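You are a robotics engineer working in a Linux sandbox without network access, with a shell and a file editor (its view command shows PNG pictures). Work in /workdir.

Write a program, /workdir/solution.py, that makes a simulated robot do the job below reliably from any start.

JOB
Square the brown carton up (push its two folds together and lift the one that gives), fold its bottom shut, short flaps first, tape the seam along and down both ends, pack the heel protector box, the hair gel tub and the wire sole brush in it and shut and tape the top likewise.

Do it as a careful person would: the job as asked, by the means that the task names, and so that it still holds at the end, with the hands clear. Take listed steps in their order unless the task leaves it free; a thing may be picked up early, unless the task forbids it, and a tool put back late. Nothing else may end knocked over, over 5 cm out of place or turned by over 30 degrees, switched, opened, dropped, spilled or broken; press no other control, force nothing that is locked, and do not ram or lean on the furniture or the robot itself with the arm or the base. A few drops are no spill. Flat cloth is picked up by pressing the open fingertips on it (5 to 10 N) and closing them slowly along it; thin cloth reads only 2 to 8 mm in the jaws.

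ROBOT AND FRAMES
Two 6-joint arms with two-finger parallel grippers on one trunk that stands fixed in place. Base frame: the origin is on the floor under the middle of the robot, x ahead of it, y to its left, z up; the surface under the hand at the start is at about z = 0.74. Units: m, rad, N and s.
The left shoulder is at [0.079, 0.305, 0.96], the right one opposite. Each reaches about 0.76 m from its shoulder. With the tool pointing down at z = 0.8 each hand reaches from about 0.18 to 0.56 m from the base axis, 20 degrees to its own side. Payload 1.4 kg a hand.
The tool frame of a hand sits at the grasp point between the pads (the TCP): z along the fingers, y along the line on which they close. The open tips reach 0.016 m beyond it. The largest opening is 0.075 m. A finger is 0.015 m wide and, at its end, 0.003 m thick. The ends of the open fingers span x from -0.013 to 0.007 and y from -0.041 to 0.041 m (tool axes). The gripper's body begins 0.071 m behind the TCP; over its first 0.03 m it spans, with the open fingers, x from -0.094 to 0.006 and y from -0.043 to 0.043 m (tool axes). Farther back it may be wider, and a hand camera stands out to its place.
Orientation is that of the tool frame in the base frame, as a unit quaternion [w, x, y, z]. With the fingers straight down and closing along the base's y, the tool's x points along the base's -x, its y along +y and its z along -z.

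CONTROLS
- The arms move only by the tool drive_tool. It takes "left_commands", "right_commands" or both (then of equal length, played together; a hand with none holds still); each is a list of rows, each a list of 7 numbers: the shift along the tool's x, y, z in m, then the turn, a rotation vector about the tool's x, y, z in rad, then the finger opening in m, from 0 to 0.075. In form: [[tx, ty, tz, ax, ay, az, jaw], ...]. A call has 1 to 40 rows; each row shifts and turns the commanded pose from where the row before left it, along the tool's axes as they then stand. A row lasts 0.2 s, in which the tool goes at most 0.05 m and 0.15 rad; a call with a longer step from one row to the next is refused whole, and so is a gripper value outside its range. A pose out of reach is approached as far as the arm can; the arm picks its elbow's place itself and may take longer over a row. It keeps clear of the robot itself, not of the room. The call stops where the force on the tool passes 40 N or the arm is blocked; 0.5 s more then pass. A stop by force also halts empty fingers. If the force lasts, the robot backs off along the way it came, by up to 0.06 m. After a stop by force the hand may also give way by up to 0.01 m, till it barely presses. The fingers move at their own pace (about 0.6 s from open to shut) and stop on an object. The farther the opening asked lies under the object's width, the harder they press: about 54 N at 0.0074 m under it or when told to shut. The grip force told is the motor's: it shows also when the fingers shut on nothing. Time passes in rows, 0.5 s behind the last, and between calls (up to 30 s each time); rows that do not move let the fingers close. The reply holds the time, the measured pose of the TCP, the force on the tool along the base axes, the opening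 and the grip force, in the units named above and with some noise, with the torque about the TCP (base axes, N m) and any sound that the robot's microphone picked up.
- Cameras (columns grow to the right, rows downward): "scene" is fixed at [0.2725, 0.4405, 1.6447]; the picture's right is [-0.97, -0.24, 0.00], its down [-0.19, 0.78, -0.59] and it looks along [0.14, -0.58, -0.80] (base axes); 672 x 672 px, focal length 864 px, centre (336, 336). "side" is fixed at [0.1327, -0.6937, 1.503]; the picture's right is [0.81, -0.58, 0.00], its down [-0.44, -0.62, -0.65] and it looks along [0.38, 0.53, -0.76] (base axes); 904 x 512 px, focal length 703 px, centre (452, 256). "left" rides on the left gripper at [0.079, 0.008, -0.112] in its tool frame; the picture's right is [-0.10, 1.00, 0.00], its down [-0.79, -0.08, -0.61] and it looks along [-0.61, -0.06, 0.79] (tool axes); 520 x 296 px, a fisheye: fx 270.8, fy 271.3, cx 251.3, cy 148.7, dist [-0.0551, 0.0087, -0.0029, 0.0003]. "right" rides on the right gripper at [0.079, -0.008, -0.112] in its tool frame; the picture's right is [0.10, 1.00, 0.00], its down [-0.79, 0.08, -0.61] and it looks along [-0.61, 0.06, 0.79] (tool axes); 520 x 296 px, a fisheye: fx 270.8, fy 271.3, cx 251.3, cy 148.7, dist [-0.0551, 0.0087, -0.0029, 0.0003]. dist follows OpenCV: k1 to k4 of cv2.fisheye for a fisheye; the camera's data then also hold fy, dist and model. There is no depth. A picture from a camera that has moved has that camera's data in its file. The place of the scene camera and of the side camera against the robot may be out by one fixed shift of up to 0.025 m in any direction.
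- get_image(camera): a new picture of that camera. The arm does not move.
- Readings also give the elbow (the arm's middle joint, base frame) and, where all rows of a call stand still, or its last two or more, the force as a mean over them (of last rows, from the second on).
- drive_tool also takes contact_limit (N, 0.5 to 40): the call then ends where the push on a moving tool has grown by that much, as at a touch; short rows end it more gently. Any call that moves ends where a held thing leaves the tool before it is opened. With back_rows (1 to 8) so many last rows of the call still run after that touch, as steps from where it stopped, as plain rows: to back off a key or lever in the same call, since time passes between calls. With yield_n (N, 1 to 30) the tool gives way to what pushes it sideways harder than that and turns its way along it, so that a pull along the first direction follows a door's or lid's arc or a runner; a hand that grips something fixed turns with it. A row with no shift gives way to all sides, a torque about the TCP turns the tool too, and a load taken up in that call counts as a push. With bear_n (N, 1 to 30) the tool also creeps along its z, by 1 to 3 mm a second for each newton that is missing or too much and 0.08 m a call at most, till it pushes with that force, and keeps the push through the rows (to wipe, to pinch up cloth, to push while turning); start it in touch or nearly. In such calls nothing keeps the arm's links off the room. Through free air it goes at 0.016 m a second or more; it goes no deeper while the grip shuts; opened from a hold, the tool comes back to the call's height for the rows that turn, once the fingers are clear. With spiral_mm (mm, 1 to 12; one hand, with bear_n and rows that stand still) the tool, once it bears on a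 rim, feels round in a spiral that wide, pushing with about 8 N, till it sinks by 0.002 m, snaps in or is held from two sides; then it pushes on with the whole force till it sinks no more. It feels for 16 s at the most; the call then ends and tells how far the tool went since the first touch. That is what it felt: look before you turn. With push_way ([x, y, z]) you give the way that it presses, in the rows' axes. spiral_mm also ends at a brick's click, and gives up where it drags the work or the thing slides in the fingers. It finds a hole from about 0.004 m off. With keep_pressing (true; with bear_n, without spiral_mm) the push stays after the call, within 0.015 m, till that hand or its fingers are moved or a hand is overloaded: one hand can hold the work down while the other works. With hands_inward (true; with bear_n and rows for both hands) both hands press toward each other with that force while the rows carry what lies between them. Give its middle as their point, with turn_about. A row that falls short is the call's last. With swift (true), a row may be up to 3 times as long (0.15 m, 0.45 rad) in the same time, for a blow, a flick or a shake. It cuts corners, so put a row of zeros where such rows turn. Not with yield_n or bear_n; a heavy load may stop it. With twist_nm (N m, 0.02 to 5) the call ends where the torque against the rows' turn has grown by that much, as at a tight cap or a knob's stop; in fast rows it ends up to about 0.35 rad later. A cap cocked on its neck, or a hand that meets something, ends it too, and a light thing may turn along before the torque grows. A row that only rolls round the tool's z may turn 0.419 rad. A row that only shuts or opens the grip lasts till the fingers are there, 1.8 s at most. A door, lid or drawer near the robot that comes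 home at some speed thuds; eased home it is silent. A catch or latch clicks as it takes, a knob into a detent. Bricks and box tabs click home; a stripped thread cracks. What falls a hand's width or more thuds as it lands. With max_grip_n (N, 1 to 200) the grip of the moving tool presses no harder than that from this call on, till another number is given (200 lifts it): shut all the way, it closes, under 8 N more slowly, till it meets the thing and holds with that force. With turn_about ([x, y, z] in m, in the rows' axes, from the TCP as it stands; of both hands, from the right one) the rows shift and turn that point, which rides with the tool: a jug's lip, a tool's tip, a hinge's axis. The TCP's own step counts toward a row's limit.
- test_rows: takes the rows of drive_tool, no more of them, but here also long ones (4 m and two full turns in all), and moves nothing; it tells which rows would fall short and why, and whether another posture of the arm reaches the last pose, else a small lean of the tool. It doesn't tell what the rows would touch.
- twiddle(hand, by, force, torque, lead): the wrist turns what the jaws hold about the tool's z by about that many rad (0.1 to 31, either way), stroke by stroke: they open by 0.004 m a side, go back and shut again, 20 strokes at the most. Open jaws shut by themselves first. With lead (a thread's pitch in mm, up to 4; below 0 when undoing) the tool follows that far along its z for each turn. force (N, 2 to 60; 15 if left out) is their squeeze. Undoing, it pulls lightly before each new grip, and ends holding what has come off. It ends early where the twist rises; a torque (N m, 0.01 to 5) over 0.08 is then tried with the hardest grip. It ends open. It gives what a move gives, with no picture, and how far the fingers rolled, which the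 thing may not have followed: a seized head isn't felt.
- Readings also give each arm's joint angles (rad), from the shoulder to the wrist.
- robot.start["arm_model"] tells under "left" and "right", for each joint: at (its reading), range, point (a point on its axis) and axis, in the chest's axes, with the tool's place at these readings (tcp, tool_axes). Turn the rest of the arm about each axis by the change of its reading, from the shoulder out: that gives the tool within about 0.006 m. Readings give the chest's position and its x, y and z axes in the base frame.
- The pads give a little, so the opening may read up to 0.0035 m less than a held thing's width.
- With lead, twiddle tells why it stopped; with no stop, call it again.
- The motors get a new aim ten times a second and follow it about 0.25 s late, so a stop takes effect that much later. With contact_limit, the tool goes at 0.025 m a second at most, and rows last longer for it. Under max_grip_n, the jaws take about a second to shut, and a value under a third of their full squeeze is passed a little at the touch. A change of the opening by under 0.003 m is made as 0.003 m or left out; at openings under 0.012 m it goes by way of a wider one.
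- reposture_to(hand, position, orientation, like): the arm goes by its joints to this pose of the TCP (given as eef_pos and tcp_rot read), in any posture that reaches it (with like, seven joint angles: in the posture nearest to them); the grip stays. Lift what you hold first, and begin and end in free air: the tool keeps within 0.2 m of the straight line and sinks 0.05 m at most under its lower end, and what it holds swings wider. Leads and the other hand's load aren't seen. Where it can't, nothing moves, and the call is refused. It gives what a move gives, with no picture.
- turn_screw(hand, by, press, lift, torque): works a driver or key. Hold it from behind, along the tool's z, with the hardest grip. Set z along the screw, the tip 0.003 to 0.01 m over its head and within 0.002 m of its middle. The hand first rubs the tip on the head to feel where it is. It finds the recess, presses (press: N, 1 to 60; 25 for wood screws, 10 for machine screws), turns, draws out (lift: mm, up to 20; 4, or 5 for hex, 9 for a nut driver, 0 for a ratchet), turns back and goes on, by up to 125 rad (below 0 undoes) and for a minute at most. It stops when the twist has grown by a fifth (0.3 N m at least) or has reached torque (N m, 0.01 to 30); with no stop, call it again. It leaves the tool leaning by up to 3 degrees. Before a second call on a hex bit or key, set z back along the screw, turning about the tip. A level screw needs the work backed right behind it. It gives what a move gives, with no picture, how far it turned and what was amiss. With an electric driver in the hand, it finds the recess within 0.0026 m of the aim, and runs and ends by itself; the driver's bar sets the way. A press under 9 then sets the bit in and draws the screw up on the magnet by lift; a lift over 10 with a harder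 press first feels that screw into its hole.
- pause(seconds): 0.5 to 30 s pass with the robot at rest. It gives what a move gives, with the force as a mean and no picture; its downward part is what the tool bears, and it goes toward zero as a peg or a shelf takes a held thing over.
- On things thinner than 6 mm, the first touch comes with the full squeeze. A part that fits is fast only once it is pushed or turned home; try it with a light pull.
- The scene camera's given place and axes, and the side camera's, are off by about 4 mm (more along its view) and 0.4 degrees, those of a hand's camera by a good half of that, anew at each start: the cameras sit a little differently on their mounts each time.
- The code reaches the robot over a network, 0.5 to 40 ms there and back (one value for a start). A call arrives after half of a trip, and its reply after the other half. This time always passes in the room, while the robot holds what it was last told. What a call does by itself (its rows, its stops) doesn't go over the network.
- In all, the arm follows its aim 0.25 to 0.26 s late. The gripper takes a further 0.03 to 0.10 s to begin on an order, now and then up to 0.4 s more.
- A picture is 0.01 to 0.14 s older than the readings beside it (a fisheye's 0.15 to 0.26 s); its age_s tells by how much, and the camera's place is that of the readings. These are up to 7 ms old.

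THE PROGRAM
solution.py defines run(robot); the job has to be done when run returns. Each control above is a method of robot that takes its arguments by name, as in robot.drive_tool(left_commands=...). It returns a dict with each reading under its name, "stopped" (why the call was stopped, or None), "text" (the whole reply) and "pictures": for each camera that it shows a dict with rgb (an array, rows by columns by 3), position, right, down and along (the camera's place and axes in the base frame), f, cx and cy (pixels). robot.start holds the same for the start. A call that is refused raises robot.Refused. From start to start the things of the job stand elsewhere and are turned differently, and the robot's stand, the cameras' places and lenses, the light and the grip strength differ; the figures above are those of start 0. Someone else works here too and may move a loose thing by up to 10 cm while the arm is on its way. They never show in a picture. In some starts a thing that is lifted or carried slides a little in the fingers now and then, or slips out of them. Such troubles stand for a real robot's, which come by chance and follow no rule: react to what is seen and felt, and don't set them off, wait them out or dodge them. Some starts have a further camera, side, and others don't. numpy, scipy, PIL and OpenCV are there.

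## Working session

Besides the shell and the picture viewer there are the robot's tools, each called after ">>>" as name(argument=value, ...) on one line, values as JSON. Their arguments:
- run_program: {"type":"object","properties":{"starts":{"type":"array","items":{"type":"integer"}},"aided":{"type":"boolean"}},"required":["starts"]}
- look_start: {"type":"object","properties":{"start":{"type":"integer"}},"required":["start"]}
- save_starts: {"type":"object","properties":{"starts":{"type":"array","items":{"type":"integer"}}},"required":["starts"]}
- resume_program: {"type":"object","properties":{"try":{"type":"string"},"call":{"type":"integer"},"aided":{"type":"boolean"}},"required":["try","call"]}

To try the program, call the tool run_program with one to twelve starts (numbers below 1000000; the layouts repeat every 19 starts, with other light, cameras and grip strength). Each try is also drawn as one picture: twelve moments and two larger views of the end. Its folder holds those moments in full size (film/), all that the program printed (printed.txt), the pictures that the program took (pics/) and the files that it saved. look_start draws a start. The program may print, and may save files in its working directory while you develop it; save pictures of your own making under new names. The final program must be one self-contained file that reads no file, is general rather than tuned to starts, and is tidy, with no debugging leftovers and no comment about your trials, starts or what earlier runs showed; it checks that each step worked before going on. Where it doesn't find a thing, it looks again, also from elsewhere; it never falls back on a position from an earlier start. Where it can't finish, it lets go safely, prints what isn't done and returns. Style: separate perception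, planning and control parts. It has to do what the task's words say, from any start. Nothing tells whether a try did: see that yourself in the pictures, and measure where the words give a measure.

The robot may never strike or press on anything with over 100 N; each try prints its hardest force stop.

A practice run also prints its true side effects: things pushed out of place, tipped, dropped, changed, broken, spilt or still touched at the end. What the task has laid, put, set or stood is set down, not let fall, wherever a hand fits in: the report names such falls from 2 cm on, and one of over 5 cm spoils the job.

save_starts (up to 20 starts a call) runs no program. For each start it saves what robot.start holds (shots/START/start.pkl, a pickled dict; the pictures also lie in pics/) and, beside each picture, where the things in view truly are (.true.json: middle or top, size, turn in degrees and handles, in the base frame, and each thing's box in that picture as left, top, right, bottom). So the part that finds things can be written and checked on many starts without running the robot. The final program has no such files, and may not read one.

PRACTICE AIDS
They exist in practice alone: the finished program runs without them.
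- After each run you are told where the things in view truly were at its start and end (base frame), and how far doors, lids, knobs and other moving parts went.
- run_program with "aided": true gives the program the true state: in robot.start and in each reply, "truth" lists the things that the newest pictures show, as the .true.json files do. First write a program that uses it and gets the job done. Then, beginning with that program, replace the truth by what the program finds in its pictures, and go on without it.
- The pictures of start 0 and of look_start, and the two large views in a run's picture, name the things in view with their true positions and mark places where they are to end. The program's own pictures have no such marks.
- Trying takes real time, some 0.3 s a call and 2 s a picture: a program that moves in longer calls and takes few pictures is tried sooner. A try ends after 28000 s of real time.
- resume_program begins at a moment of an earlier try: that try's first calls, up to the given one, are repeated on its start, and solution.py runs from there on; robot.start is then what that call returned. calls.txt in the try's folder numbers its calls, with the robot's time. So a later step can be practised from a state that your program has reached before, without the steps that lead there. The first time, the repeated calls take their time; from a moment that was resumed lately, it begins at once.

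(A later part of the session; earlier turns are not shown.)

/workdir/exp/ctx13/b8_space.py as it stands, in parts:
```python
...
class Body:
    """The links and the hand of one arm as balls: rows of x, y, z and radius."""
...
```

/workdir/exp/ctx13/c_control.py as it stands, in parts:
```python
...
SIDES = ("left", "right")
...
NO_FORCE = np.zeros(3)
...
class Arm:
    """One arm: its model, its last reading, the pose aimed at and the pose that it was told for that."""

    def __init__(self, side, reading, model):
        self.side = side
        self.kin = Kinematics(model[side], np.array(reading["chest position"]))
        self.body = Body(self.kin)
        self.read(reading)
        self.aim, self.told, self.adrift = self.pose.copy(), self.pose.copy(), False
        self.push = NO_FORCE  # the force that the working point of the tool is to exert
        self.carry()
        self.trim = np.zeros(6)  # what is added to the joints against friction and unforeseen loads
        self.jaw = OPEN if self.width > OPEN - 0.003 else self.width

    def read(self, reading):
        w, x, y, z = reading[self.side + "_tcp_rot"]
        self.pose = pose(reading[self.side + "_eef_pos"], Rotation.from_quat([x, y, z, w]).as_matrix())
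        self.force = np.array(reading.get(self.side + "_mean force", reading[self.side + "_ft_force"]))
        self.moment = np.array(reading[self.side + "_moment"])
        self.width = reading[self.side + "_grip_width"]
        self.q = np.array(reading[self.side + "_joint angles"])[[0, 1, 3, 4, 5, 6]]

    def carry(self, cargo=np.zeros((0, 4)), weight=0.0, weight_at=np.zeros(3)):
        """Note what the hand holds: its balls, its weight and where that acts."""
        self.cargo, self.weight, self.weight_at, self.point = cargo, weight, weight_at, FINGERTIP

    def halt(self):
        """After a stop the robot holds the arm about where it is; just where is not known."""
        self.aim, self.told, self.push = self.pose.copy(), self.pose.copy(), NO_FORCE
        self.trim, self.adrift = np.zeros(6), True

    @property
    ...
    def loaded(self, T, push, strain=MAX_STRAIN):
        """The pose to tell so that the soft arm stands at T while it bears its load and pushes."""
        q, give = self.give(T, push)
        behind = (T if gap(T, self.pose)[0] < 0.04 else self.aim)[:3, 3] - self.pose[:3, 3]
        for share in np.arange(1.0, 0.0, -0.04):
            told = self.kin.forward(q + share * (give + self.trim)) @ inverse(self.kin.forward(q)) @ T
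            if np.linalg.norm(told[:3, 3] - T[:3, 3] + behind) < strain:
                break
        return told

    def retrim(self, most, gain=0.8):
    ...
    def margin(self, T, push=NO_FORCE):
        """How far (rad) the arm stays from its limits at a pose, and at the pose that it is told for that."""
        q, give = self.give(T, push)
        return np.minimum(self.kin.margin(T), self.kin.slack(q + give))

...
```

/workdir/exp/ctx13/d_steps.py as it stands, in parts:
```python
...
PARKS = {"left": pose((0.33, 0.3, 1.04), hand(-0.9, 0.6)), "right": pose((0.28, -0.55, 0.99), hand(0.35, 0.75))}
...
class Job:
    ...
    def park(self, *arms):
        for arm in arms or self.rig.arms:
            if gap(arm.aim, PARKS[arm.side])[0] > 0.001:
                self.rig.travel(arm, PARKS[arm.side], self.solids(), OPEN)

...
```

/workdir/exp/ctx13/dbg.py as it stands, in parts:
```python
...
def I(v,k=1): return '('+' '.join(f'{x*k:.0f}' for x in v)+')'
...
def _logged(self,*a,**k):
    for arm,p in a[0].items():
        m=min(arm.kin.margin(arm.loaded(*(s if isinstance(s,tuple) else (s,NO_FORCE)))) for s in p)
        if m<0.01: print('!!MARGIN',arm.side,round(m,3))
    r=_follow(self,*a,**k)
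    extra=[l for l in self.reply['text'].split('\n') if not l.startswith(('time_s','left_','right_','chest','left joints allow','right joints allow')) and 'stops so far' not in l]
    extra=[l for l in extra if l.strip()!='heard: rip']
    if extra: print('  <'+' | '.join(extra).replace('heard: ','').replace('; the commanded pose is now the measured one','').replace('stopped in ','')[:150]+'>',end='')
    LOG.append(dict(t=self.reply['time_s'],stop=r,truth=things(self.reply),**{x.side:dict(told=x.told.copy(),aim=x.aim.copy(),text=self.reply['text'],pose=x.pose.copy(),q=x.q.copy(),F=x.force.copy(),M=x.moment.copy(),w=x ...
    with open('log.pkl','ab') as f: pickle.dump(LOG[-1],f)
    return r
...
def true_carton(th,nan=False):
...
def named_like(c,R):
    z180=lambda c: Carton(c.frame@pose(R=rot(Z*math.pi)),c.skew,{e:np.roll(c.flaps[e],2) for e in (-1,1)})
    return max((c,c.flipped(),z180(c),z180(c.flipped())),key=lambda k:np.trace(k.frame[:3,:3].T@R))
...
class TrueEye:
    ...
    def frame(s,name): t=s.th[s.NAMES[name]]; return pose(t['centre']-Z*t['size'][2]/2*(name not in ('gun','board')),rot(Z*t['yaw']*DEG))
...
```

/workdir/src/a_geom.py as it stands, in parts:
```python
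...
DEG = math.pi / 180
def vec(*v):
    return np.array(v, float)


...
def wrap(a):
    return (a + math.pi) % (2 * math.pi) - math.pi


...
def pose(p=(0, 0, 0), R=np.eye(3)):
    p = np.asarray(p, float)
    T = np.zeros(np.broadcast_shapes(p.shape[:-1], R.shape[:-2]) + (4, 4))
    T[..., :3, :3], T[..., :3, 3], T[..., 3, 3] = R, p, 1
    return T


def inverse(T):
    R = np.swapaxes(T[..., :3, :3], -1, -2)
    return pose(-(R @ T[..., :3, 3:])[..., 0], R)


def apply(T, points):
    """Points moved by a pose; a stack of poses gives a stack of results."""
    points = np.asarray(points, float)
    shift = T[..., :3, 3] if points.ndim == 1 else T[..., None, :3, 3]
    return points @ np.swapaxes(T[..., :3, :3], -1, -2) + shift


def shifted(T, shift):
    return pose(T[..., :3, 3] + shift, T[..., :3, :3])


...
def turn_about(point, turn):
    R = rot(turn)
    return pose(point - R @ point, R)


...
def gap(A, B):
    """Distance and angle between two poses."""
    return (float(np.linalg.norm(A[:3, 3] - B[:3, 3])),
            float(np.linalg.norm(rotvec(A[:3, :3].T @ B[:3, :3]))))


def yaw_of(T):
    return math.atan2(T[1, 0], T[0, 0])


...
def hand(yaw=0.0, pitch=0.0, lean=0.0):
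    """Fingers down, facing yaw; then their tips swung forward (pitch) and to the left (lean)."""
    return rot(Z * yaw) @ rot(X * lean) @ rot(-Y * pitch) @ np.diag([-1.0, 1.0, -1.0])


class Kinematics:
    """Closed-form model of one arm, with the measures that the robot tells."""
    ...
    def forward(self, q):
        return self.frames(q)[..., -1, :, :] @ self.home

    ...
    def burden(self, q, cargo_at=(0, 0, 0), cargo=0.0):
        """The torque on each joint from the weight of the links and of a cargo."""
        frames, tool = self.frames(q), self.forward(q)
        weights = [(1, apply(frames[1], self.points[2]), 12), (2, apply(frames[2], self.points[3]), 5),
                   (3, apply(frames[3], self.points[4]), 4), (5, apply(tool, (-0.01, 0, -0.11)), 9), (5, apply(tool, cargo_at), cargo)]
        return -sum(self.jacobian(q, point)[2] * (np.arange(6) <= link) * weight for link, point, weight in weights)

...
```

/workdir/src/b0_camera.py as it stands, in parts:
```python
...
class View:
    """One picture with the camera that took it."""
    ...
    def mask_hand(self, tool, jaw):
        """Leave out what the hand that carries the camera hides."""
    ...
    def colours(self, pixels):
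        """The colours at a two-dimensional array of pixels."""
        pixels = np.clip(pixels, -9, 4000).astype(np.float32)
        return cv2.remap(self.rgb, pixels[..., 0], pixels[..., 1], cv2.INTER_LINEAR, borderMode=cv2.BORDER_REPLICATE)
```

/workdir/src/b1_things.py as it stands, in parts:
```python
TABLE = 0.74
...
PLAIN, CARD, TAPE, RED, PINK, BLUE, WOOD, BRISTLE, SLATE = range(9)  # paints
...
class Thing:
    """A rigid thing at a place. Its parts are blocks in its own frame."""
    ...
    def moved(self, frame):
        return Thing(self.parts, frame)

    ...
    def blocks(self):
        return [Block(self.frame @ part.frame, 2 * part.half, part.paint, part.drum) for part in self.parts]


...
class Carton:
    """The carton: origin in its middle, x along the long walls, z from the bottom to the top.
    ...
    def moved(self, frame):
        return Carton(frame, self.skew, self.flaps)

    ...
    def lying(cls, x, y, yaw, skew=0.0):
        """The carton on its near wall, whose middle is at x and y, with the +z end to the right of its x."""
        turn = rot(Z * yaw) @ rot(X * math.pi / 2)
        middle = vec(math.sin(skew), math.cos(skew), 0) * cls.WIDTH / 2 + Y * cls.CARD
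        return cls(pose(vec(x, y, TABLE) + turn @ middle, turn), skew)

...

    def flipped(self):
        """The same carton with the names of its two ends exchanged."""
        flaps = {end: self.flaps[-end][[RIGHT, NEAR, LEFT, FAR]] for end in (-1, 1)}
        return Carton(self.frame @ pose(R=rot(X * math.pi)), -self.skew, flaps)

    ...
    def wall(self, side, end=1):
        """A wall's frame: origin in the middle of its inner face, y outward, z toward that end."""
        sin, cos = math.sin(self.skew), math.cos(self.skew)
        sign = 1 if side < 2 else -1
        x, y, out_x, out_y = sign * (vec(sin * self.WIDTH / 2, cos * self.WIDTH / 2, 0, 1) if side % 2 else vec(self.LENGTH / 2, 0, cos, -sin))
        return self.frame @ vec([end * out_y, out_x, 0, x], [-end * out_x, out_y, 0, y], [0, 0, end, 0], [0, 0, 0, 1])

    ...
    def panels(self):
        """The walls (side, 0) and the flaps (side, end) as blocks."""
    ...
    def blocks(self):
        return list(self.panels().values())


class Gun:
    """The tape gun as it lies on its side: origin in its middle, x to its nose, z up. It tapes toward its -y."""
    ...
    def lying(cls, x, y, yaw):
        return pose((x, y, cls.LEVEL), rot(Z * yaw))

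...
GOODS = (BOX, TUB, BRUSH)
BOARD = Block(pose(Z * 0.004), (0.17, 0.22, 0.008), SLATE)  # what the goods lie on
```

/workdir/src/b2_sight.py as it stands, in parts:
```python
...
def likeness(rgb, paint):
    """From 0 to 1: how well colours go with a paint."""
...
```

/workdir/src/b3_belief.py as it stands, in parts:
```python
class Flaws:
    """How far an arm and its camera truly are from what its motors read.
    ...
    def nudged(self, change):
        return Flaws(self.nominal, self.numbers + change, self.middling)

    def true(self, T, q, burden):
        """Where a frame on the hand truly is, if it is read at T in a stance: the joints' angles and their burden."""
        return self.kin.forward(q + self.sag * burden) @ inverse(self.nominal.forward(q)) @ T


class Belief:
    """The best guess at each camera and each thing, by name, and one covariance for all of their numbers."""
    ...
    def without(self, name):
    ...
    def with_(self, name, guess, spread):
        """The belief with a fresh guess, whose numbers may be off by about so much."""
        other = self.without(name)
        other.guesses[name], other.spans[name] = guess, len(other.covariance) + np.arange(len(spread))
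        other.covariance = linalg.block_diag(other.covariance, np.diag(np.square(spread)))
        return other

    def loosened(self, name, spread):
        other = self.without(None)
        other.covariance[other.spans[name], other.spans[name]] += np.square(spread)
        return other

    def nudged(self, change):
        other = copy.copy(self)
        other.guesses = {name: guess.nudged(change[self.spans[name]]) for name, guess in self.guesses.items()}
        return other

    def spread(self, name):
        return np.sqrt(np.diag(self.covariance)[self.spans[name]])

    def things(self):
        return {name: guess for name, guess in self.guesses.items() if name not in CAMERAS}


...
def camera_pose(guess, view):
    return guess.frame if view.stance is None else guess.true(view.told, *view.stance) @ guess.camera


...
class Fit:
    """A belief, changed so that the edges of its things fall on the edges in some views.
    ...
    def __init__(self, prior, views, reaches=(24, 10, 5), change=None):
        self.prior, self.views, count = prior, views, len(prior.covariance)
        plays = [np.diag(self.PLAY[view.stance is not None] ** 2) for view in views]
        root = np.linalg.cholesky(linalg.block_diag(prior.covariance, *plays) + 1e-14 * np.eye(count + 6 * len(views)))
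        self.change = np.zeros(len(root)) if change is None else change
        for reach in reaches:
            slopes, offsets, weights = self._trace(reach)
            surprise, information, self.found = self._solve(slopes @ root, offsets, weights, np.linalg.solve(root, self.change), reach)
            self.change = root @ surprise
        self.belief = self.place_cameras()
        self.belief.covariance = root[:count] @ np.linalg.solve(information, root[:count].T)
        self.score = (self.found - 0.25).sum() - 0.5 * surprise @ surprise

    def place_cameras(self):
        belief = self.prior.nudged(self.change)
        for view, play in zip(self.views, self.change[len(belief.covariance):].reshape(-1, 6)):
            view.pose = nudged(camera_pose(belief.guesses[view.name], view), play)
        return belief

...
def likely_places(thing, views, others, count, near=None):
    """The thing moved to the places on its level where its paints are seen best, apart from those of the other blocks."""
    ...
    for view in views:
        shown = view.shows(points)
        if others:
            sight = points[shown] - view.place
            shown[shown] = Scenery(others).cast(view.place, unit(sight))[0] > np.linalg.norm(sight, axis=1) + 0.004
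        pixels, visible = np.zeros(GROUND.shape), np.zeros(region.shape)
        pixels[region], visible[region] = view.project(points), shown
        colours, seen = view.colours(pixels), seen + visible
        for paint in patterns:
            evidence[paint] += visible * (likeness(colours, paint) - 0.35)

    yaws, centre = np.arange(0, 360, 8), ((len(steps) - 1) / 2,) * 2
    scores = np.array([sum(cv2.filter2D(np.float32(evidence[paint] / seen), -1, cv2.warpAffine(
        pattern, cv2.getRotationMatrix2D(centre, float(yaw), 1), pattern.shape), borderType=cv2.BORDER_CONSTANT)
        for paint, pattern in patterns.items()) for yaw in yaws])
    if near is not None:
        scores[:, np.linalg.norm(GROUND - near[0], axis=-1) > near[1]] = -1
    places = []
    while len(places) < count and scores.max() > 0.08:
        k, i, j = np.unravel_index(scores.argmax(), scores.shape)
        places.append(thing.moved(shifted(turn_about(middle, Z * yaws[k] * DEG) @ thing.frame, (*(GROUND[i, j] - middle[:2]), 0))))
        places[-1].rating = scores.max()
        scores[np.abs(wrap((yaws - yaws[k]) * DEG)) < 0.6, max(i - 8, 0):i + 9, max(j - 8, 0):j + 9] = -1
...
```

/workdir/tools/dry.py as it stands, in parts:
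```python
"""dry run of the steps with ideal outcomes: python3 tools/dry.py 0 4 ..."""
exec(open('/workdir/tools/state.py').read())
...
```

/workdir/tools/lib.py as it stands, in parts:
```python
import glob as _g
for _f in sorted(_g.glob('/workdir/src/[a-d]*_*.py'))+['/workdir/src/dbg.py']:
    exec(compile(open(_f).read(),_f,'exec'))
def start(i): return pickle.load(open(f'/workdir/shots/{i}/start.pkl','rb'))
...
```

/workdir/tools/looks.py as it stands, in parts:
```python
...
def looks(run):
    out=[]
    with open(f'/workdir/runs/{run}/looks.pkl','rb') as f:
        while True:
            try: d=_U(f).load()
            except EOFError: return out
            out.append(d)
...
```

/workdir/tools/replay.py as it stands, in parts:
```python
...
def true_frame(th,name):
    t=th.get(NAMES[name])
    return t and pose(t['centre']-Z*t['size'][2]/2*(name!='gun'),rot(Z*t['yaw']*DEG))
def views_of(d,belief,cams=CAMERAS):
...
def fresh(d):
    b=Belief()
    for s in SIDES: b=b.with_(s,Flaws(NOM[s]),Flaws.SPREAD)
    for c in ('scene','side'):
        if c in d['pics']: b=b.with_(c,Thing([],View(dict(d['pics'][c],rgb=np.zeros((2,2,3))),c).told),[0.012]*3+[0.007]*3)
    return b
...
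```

```bash
cd /workdir && python3 - <<'E'
def sub(f,a,b,n=1):
    s=open(f).read(); assert a in s,(f,a); open(f,'w').write(s.replace(a,b,n))
t='src/b1_things.py'
sub(t,'''    def flipped(self):''','''    def settled(self):
        """The same carton at rest on the table, on the wall or the end that faces down."""
        down = min([self.wall(side)[:3, 1] for side in range(4)] + [self.frame[:3, 2], -self.frame[:3, 2]], key=lambda way: way[2])
        level = self.moved(turn_about(self.frame[:3, 3], np.cross(down, -Z) / np.sinc(math.acos(min(1.0, -down[2])) / math.pi)) @ self.frame)
        bearing = [panel for (_, end), panel in level.panels().items() if self.upright or not end]
        lowest = min(panel.frame[2, 3] - np.abs(panel.frame[2, :3]) @ panel.half for panel in bearing)
        return level.moved(shifted(level.frame, Z * (TABLE - lowest)))

    @property
    def upright(self):
        return abs(self.frame[2, 2]) > 0.7

    @property
    def flat(self):
        return self.skew > 75 * DEG

    def flipped(self):''')
b='src/b3_belief.py'
sub(b,'''    def spread(self, name):''','''    def pinned(self, name, number, change, doubt):
        """The belief once it is known, but for a doubt, by how much one number has to change."""
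        column = self.covariance[:, self.spans[name][number]]
        gain = column / (column[self.spans[name][number]] + doubt ** 2)
        other = self.nudged(gain * change)
        other.covariance = self.covariance - np.outer(gain, column)
        return other

    def spread(self, name):''')
sub(b,'''        for paint in patterns:
            evidence[paint] += visible * (likeness(colours, paint) - 0.35)
''','''        for paint in patterns:
            like = likeness(colours, paint)
            if paint == SLATE and (like * visible).max() > 0.5:
                bright = colours.sum(-1)
                like = like * np.clip(4 - 4 * bright / np.median(bright[like * visible > 0.5]), 0, 1)
            evidence[paint] += visible * (like - 0.35)
''')
c='src/c_control.py'
sub(c,'''        self.kin = Kinematics(model[side], np.array(reading["chest position"]))
        self.body = Body(self.kin)
        self.read(reading)
        self.aim, self.told, self.adrift = self.pose.copy(), self.pose.copy(), False
        self.push = NO_FORCE  # the force that the working point of the tool is to exert
        self.carry()
''','''        self.flaws = Flaws(Kinematics(model[side], np.array(reading["chest position"])))
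        self.body = Body(self.flaws.nominal)
        self.kin = self.body.kin = self.flaws.kin
        self.carry()
        self.read(reading)
        self.aim, self.told, self.adrift = self.pose, self.reading, False
        self.push = NO_FORCE  # the force that the working point of the tool is to exert
''')
sub(c,'''    """One arm: its model, its last reading, the pose aimed at and the pose that it was told for that."""''','''    """One arm: its model, its last reading, its true pose by that, the pose aimed at and the pose that it was told for it."""''')
sub(c,'''        self.pose = pose(reading[self.side + "_eef_pos"]''','''        self.reading = pose(reading[self.side + "_eef_pos"]''')
sub(c,'''[[0, 1, 3, 4, 5, 6]]

''','''[[0, 1, 3, 4, 5, 6]]
        self.stance = self.q, self.kin.burden(self.q, self.weight_at, self.weight)
        self.pose = self.flaws.true(self.reading, *self.stance)

    def calibrate(self, flaws):
        """Take a better guess at the arm's flaws; the arm itself stays where it is."""
        before, self.flaws, self.kin, self.body.kin = self.pose, flaws, flaws.kin, flaws.kin
        self.pose = flaws.true(self.reading, *self.stance)
        self.aim = self.pose @ inverse(before) @ self.aim

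''')
sub(c,"self.aim, self.told, self.push = self.pose.copy(), self.pose.copy(), NO_FORCE","self.aim, self.told, self.push = self.pose, self.reading, NO_FORCE")
sub(c,'''        for share in np.arange(1.0, 0.0, -0.04):
            told = self.kin.forward(q + share * (give + self.trim)) @ inverse(self.kin.forward(q)) @ T
            if np.linalg.norm(told[:3, 3] - T[:3, 3] + behind) < strain:
                break
        return told
''','''        motors = q - self.flaws.sag * self.kin.burden(q, self.weight_at, self.weight)
        shares = np.arange(25, -1, -1)[:, None] / 25
        told = self.flaws.nominal.forward(motors + shares * (give + self.trim)) @ inverse(self.kin.forward(q)) @ T
        bearable = np.linalg.norm(told[:, :3, 3] - told[-1, :3, 3] + behind, axis=1) < strain
        return told[bearable.argmax() if bearable.any() else -1]
''')
sub('src/dbg.py',"m=min(arm.kin.margin(arm.loaded(","m=min(arm.flaws.nominal.margin(arm.loaded(")
sub('tools/dry.py',"m=min(arm.kin.margin(arm.loaded(","m=min(arm.flaws.nominal.margin(arm.loaded(")
sub('src/d_steps.py',"if gap(arm.aim, PARKS[arm.side])[0] > 0.001:","if gap(arm.aim, PARKS[arm.side])[0] > 0.015:")
E
cat > src/b4_eye.py <<'E'


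def spread_of(thing, shift, turn):
    """By how much the numbers of a thing at rest may be off, if its place is known so well."""
    if not isinstance(thing, Carton):
        return vec(shift, shift, 0.0005, 0.003, 0.003, turn)
    if thing.flat:
        return vec(shift, shift, 0.0005, 0.003, 0.003, turn, *[0.01] * 9)
    taped = [thing.flaps[end].min() > 80 * DEG for end in (-1, 1)]
    flaps = [0.03 if taped[0] or thing.upright else 0.1] * 4 + [0.08 if taped[1] else 0.3] * 4
    return vec(shift, shift, 0.0015, 0.015, 0.015, turn, 0.02 if any(taped) else 0.12, *flaps)


class Eye:
    """Looks, and keeps a belief about the things on the table and about the robot's own flaws."""

    KINDS = {"carton": Carton.lying(0.4, 0, 0, 88 * DEG), "gun": Thing(Gun.PARTS, Gun.lying(0.4, 0, 0)),
             **{good.name: Thing(good.parts, pose((0.4, 0, TABLE + 0.004))) for good in GOODS},
             "board": Thing([BOARD], pose((0.4, 0, TABLE)))}
    ENOUGH, FAIR = 25, 0.36  # a thing is seen with so many points of its edges in view, and so much support for them

    def __init__(self, rig):
        self.rig, self.belief = rig, Belief()
        for arm in rig.arms:
            self.belief = self.belief.with_(arm.side, arm.flaws, Flaws.SPREAD)
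        for name, picture in rig.robot.start["pictures"].items():
            if name not in SIDES:
                self.belief = self.belief.with_(name, Thing([], View(picture, name).told), [0.012] * 3 + [0.007] * 3)

    def _view(self, name):
        own = next((arm for arm in self.rig.arms if arm.side == name), None)
        view = View(self.rig.robot.get_image(camera=name)["pictures"][name], name, own and own.stance)
        view.pose = camera_pose(self.belief.guesses[name], view)
        balls = [arm.body.balls(arm.q, arm.body.hand(arm.width))[:9 if arm is own else None] for arm in self.rig.arms]
        view.balls = np.vstack(balls) + (0, 0, 0, 0.008)
        if own:
            view.mask_hand(own.reading, own.width)
        return view

    def seen(self, fit, name):
        support, count = fit.support(name)
        return count >= self.ENOUGH and support >= self.FAIR

    def lost(self, fit, name):
        support, count = fit.support(name)
        return count >= self.ENOUGH and support < self.FAIR

    def _seek(self, fit, name, shapes, near=None):
        """The fit with a thing put where it is seen best, in one of the ways in which it may lie."""
        others = [block for key, thing in fit.belief.things().items() if key not in (name, "board") for block in thing.blocks()]
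        fit.place_cameras()
        places = [place for shape in shapes for place in likely_places(shape, fit.views, others, 4, near)]
        known, change = fit.prior.without(name), fit.change
        if name in fit.prior.spans:
            change = np.delete(change, fit.prior.spans[name])
        tries = []
        for place in places:
            spread = spread_of(place, 0.015, 0.12)
            spread[2] = max(spread[2], 0.004 * any(name == good.name for good in GOODS))
            tries.append(Fit(known.with_(name, place, spread), fit.views, (16, 8, 5), np.insert(change, len(known.covariance), 0 * spread)))
        DBG2('seek', name, [(round(p.rating, 2), round(t.score), np.round(t.support(name), 2).tolist()) for p, t in zip(places, tries)], round(fit.score))
        return max([fit] + [attempt for attempt in tries if self.seen(attempt, name)], key=lambda attempt: attempt.score)

    def digest(self, views, sought=()):
        prior = self.belief
        for name, thing in prior.things().items():
            prior = prior.loosened(name, spread_of(thing, 0.002, 0.015) * (np.isin(np.arange(len(prior.spans[name])), (0, 1, 5))))
        unsure = max(prior.spread(view.name)[3:6].max() for view in views) > 1.5 * DEG
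        fit = Fit(prior, views, (48, 24, 10, 5) if unsure else (24, 10, 5))
        for name, thing in prior.things().items():
            if self.lost(fit, name):
                fit = self._seek(fit, name, [thing], (thing.frame[:2, 3], 0.14))
        for name in sought:
            goods = [fit.belief.guesses[good.name].frame[:2, 3] for good in GOODS if good.name in fit.belief.guesses]
            if name not in prior.guesses and (name != "board" or goods):
                fit = self._seek(fit, name, [self.KINDS[name]], (np.mean(goods, 0), 0.12) if name == "board" else None)
        self.belief, self.fit = fit.belief, fit
        if "board" in self.belief.guesses:
            for good in GOODS:
                if good.name in self.belief.guesses:
                    place = self.belief.guesses[good.name].frame[:3, 3]
                    inside = (BOARD.half[:2] - np.abs(apply(inverse(self.belief.guesses["board"].frame), place)[:2])).min()
                    if abs(inside) > 0.01:
                        self.belief = self.belief.pinned(good.name, 2, TABLE + 2 * BOARD.half[2] * (inside > 0) - place[2], 0.001)
E
python3 - <<'E'
def sub(f,a,b,n=1):
    s=open(f).read(); assert a in s,(f,a); open(f,'w').write(s.replace(a,b,n))
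b='/workdir/src/b3_belief.py'
sub(b,'''        self.change = np.zeros(len(root)) if change is None else change
        for reach in reaches:
''','''        self.change, self.owners, self.names = np.zeros(len(root)) if change is None else change, [], []
        surprise, information, self.found = self.change, np.eye(len(root)), np.zeros(0)
        for reach in reaches if prior.things() else ():
''')
open('/workdir/src/dbg.py','a').write('''
V2=[0]
def DBG2(*a):
    if V2[0]: print('   ',*a)
''')
E
cat tools/lib.py; cat > tmp/f2.py <<'E'
exec(open('/workdir/tools/replay.py').read())
def errs(eye,th):
    s=''
    for n,t in eye.belief.things().items():
        T=(true_carton(th) and named_like(true_carton(th),t.frame[:3,:3]).frame) if n=='carton' else true_frame(th,n)
        sup=eye.fit.support(n)
        s+=f" {n.split()[-1]}"+(f"{I(t.frame[:3,3]-T[:3,3],1000)}{(wrap(2*(yaw_of(t.frame)-yaw_of(T)))/2/DEG if 'tub' not in n else 0):.0f}" if T is not None else '')+f"[{sup[0]:.2f} {sup[1]}]"
    return s
if __name__=='__main__':
  V2[0]=1
  for run in sys.argv[1:]:
    L=looks(run); eye=Eye.__new__(Eye); eye.belief=fresh(L[0]); th={}
    for d in L[:4]: th.update(d['truth'])
    t0=time.time(); eye.digest(views_of(L[0],eye.belief,('scene',)),['carton']); print(run,errs(eye,th),round(time.time()-t0,1))
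    for i,d in enumerate(L[:4]):
        t0=time.time(); eye.digest(views_of(d,eye.belief,('scene','left' if i<2 else 'right')),Eye.KINDS); print(i,errs(eye,th),round(time.time()-t0,1))
    for s in SIDES: print(s,np.round(eye.belief.guesses[s].numbers[:6]/DEG,1),np.round(eye.belief.spread(s)[:6]/DEG,1))
E
python3 tmp/f2.py 091_start2 091_start26
```

```text
import glob as _g
for _f in sorted(_g.glob('/workdir/src/[a-d]*_*.py'))+['/workdir/src/dbg.py']:
    exec(compile(open(_f).read(),_f,'exec'))
def start(i): return pickle.load(open(f'/workdir/shots/{i}/start.pkl','rb'))
_s=start(0)
KIN={s:Kinematics(_s['arm_model'][s],np.array(_s['chest position'])) for s in SIDES}
BODY={s:Body(KIN[s]) for s in SIDES}
    seek carton [(np.float32(0.66), 144, [0.78, 272.0]), (np.float32(0.63), 74, [0.53, 286.0]), (np.float32(0.48), 60, [0.47, 276.0]), (np.float32(0.46), 47, [0.43, 265.0])] 0
091_start2  carton(3 20 -0)-0[0.78 272] 0.4
    seek gun [(np.float32(0.46), 303, [0.6, 277.0]), (np.float32(0.35), 217, [0.3, 221.0]), (np.float32(0.35), 206, [0.26, 294.0]), (np.float32(0.35), 213, [0.3, 267.0])] 207
    seek heel protector box [(np.float32(0.49), 347, [0.81, 79.0]), (np.float32(0.49), 347, [0.81, 81.0]), (np.float32(0.39), 300, [0.21, 87.0]), (np.float32(0.39), 300, [0.21, 88.0])] 303
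    seek hair gel tub [(np.float32(0.47), 377, [0.72, 58.0]), (np.float32(0.47), 377, [0.73, 60.0]), (np.float32(0.47), 374, [0.73, 56.0]), (np.float32(0.47), 378, [0.74, 61.0])] 347
    seek wire sole brush [(np.float32(0.47), 406, [0.71, 62.0]), (np.float32(0.3), 356, [0.24, 102.0]), (np.float32(0.28), 355, [0.08, 72.0]), (np.float32(0.24), 354, [0.18, 127.0])] 378
    seek board [(np.float32(0.33), 468, [0.71, 170.0]), (np.float32(0.33), 468, [0.71, 169.0]), (np.float32(0.29), 418, [0.43, 165.0]), (np.float32(0.29), 418, [0.44, 164.0])] 406
0  carton(1 1 0)0[0.77 409] gun(5 2 -0)1[0.60 277] box(-0 1 -0)0[0.72 81] tub(1 2 0)0[0.64 61] brush(1 3 0)0[0.65 62] board(-0 1 -0)0[0.71 170] 3.3
1  carton(1 1 -0)0[0.77 427] gun(4 2 -0)1[0.58 327] box(-0 1 -0)0[0.73 39] tub(1 2 0)0[0.67 33] brush(2 3 0)0[0.63 51] board(0 1 -0)0[0.71 76] 0.1
2  carton(1 1 -0)0[0.76 390] gun(5 2 0)1[0.52 384] box(0 2 -0)-0[0.53 29] tub(1 2 0)0[0.38 39] brush(2 4 0)0[0.64 56] board(1 1 -0)0[0.63 84] 0.1
3  carton(0 1 -0)-0[0.79 253] gun(2 2 -0)0[0.45 265] box(-0 2 -0)-0[0.62 39] tub(1 2 0)0[0.66 33] brush(2 4 0)-0[0.69 51] board(0 1 -0)0[0.73 83] 0.1
left [-0.5 -0.1 -0.  -2.5 -1.7 -1.5] [0.3 0.6 0.6 0.9 0.4 0.5]
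right [-0.1  0.4  0.2  6.3  0.1  0.7] [0.4 0.6 0.6 0.9 0.4 0.5]
    seek carton [(np.float32(0.21), -17, [0.17, 184.0]), (np.float32(0.2), -6, [0.23, 196.0]), (np.float32(0.19), -10, [0.2, 181.0]), (np.float32(0.19), -10, [0.2, 172.0])] 0
091_start26  0.3
    seek carton [(np.float32(0.57), 77, [0.57, 248.0]), (np.float32(0.57), 121, [0.72, 262.0]), (np.float32(0.43), 25, [0.37, 244.0]), (np.float32(0.42), 117, [0.71, 262.0])] 0
    seek gun [(np.float32(0.32), 207, [0.61, 251.0]), (np.float32(0.27), 154, [0.39, 236.0]), (np.float32(0.24), 146, [0.35, 280.0]), (np.float32(0.23), 130, [0.3, 302.0])] 121
    seek heel protector box [(np.float32(0.37), 210, [0.29, 74.0]), (np.float32(0.37), 213, [0.32, 72.0]), (np.float32(0.35), 202, [0.26, 64.0]), (np.float32(0.35), 236, [0.64, 75.0])] 207
    seek hair gel tub [(np.float32(0.53), 263, [0.75, 63.0]), (np.float32(0.53), 262, [0.75, 67.0]), (np.float32(0.53), 264, [0.76, 65.0]), (np.float32(0.53), 263, [0.76, 68.0])] 236
    seek wire sole brush [(np.float32(0.4), 304, [0.59, 134.0]), (np.float32(0.28), 247, [0.17, 50.0]), (np.float32(0.26), 268, [0.39, 66.0]), (np.float32(0.26), 267, [0.34, 50.0])] 264
    seek board [(np.float32(0.33), 333, [0.7, 124.0]), (np.float32(0.32), 331, [0.71, 121.0]), (np.float32(0.26), 270, [0.16, 104.0]), (np.float32(0.26), 273, [0.2, 100.0])] 304
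0  carton(2 -2 0)1[0.70 265] gun(8 -3 -0)1[0.60 251] box(1 -2 -0)0[0.54 75] tub(0 -2 0)0[0.61 65] brush(1 -2 0)1[0.49 136] board(-1 -2 -0)1[0.70 124] 3.4
1  carton(2 -1 0)0[0.65 245] gun(7 -2 -0)1[0.65 227] box(1 -1 -0)1[0.44 30] tub(1 -1 0)0[0.73 18] brush(3 -1 0)1[0.48 28] board(0 -2 -0)1[0.62 37] 0.1
2  carton(1 -1 0)0[0.66 446] gun(6 -1 -0)1[0.65 227] box(0 -1 -0)1[0.67 58] tub(0 -0 0)0[0.64 55] brush(1 0 0)1[0.49 113] board(0 -1 -0)1[0.54 159] 0.1
3  carton(-1 -2 0)0[0.61 332] gun(4 -2 -0)1[0.60 370] box(-1 -1 -0)1[0.00 0] tub(-0 -0 0)0[0.00 0] brush(-0 -0 0)1[0.02 3] board(-1 -1 -0)0[0.00 0] 0.1
left [-0.8  0.7  0.1  0.9 -2.5  0.8] [0.4 0.6 0.6 0.9 0.4 0.5]
right [-0.3 -0.1  0.1  0.3 -0.1  0.2] [0.4 0.6 0.6 0.8 0.4 0.5]
```

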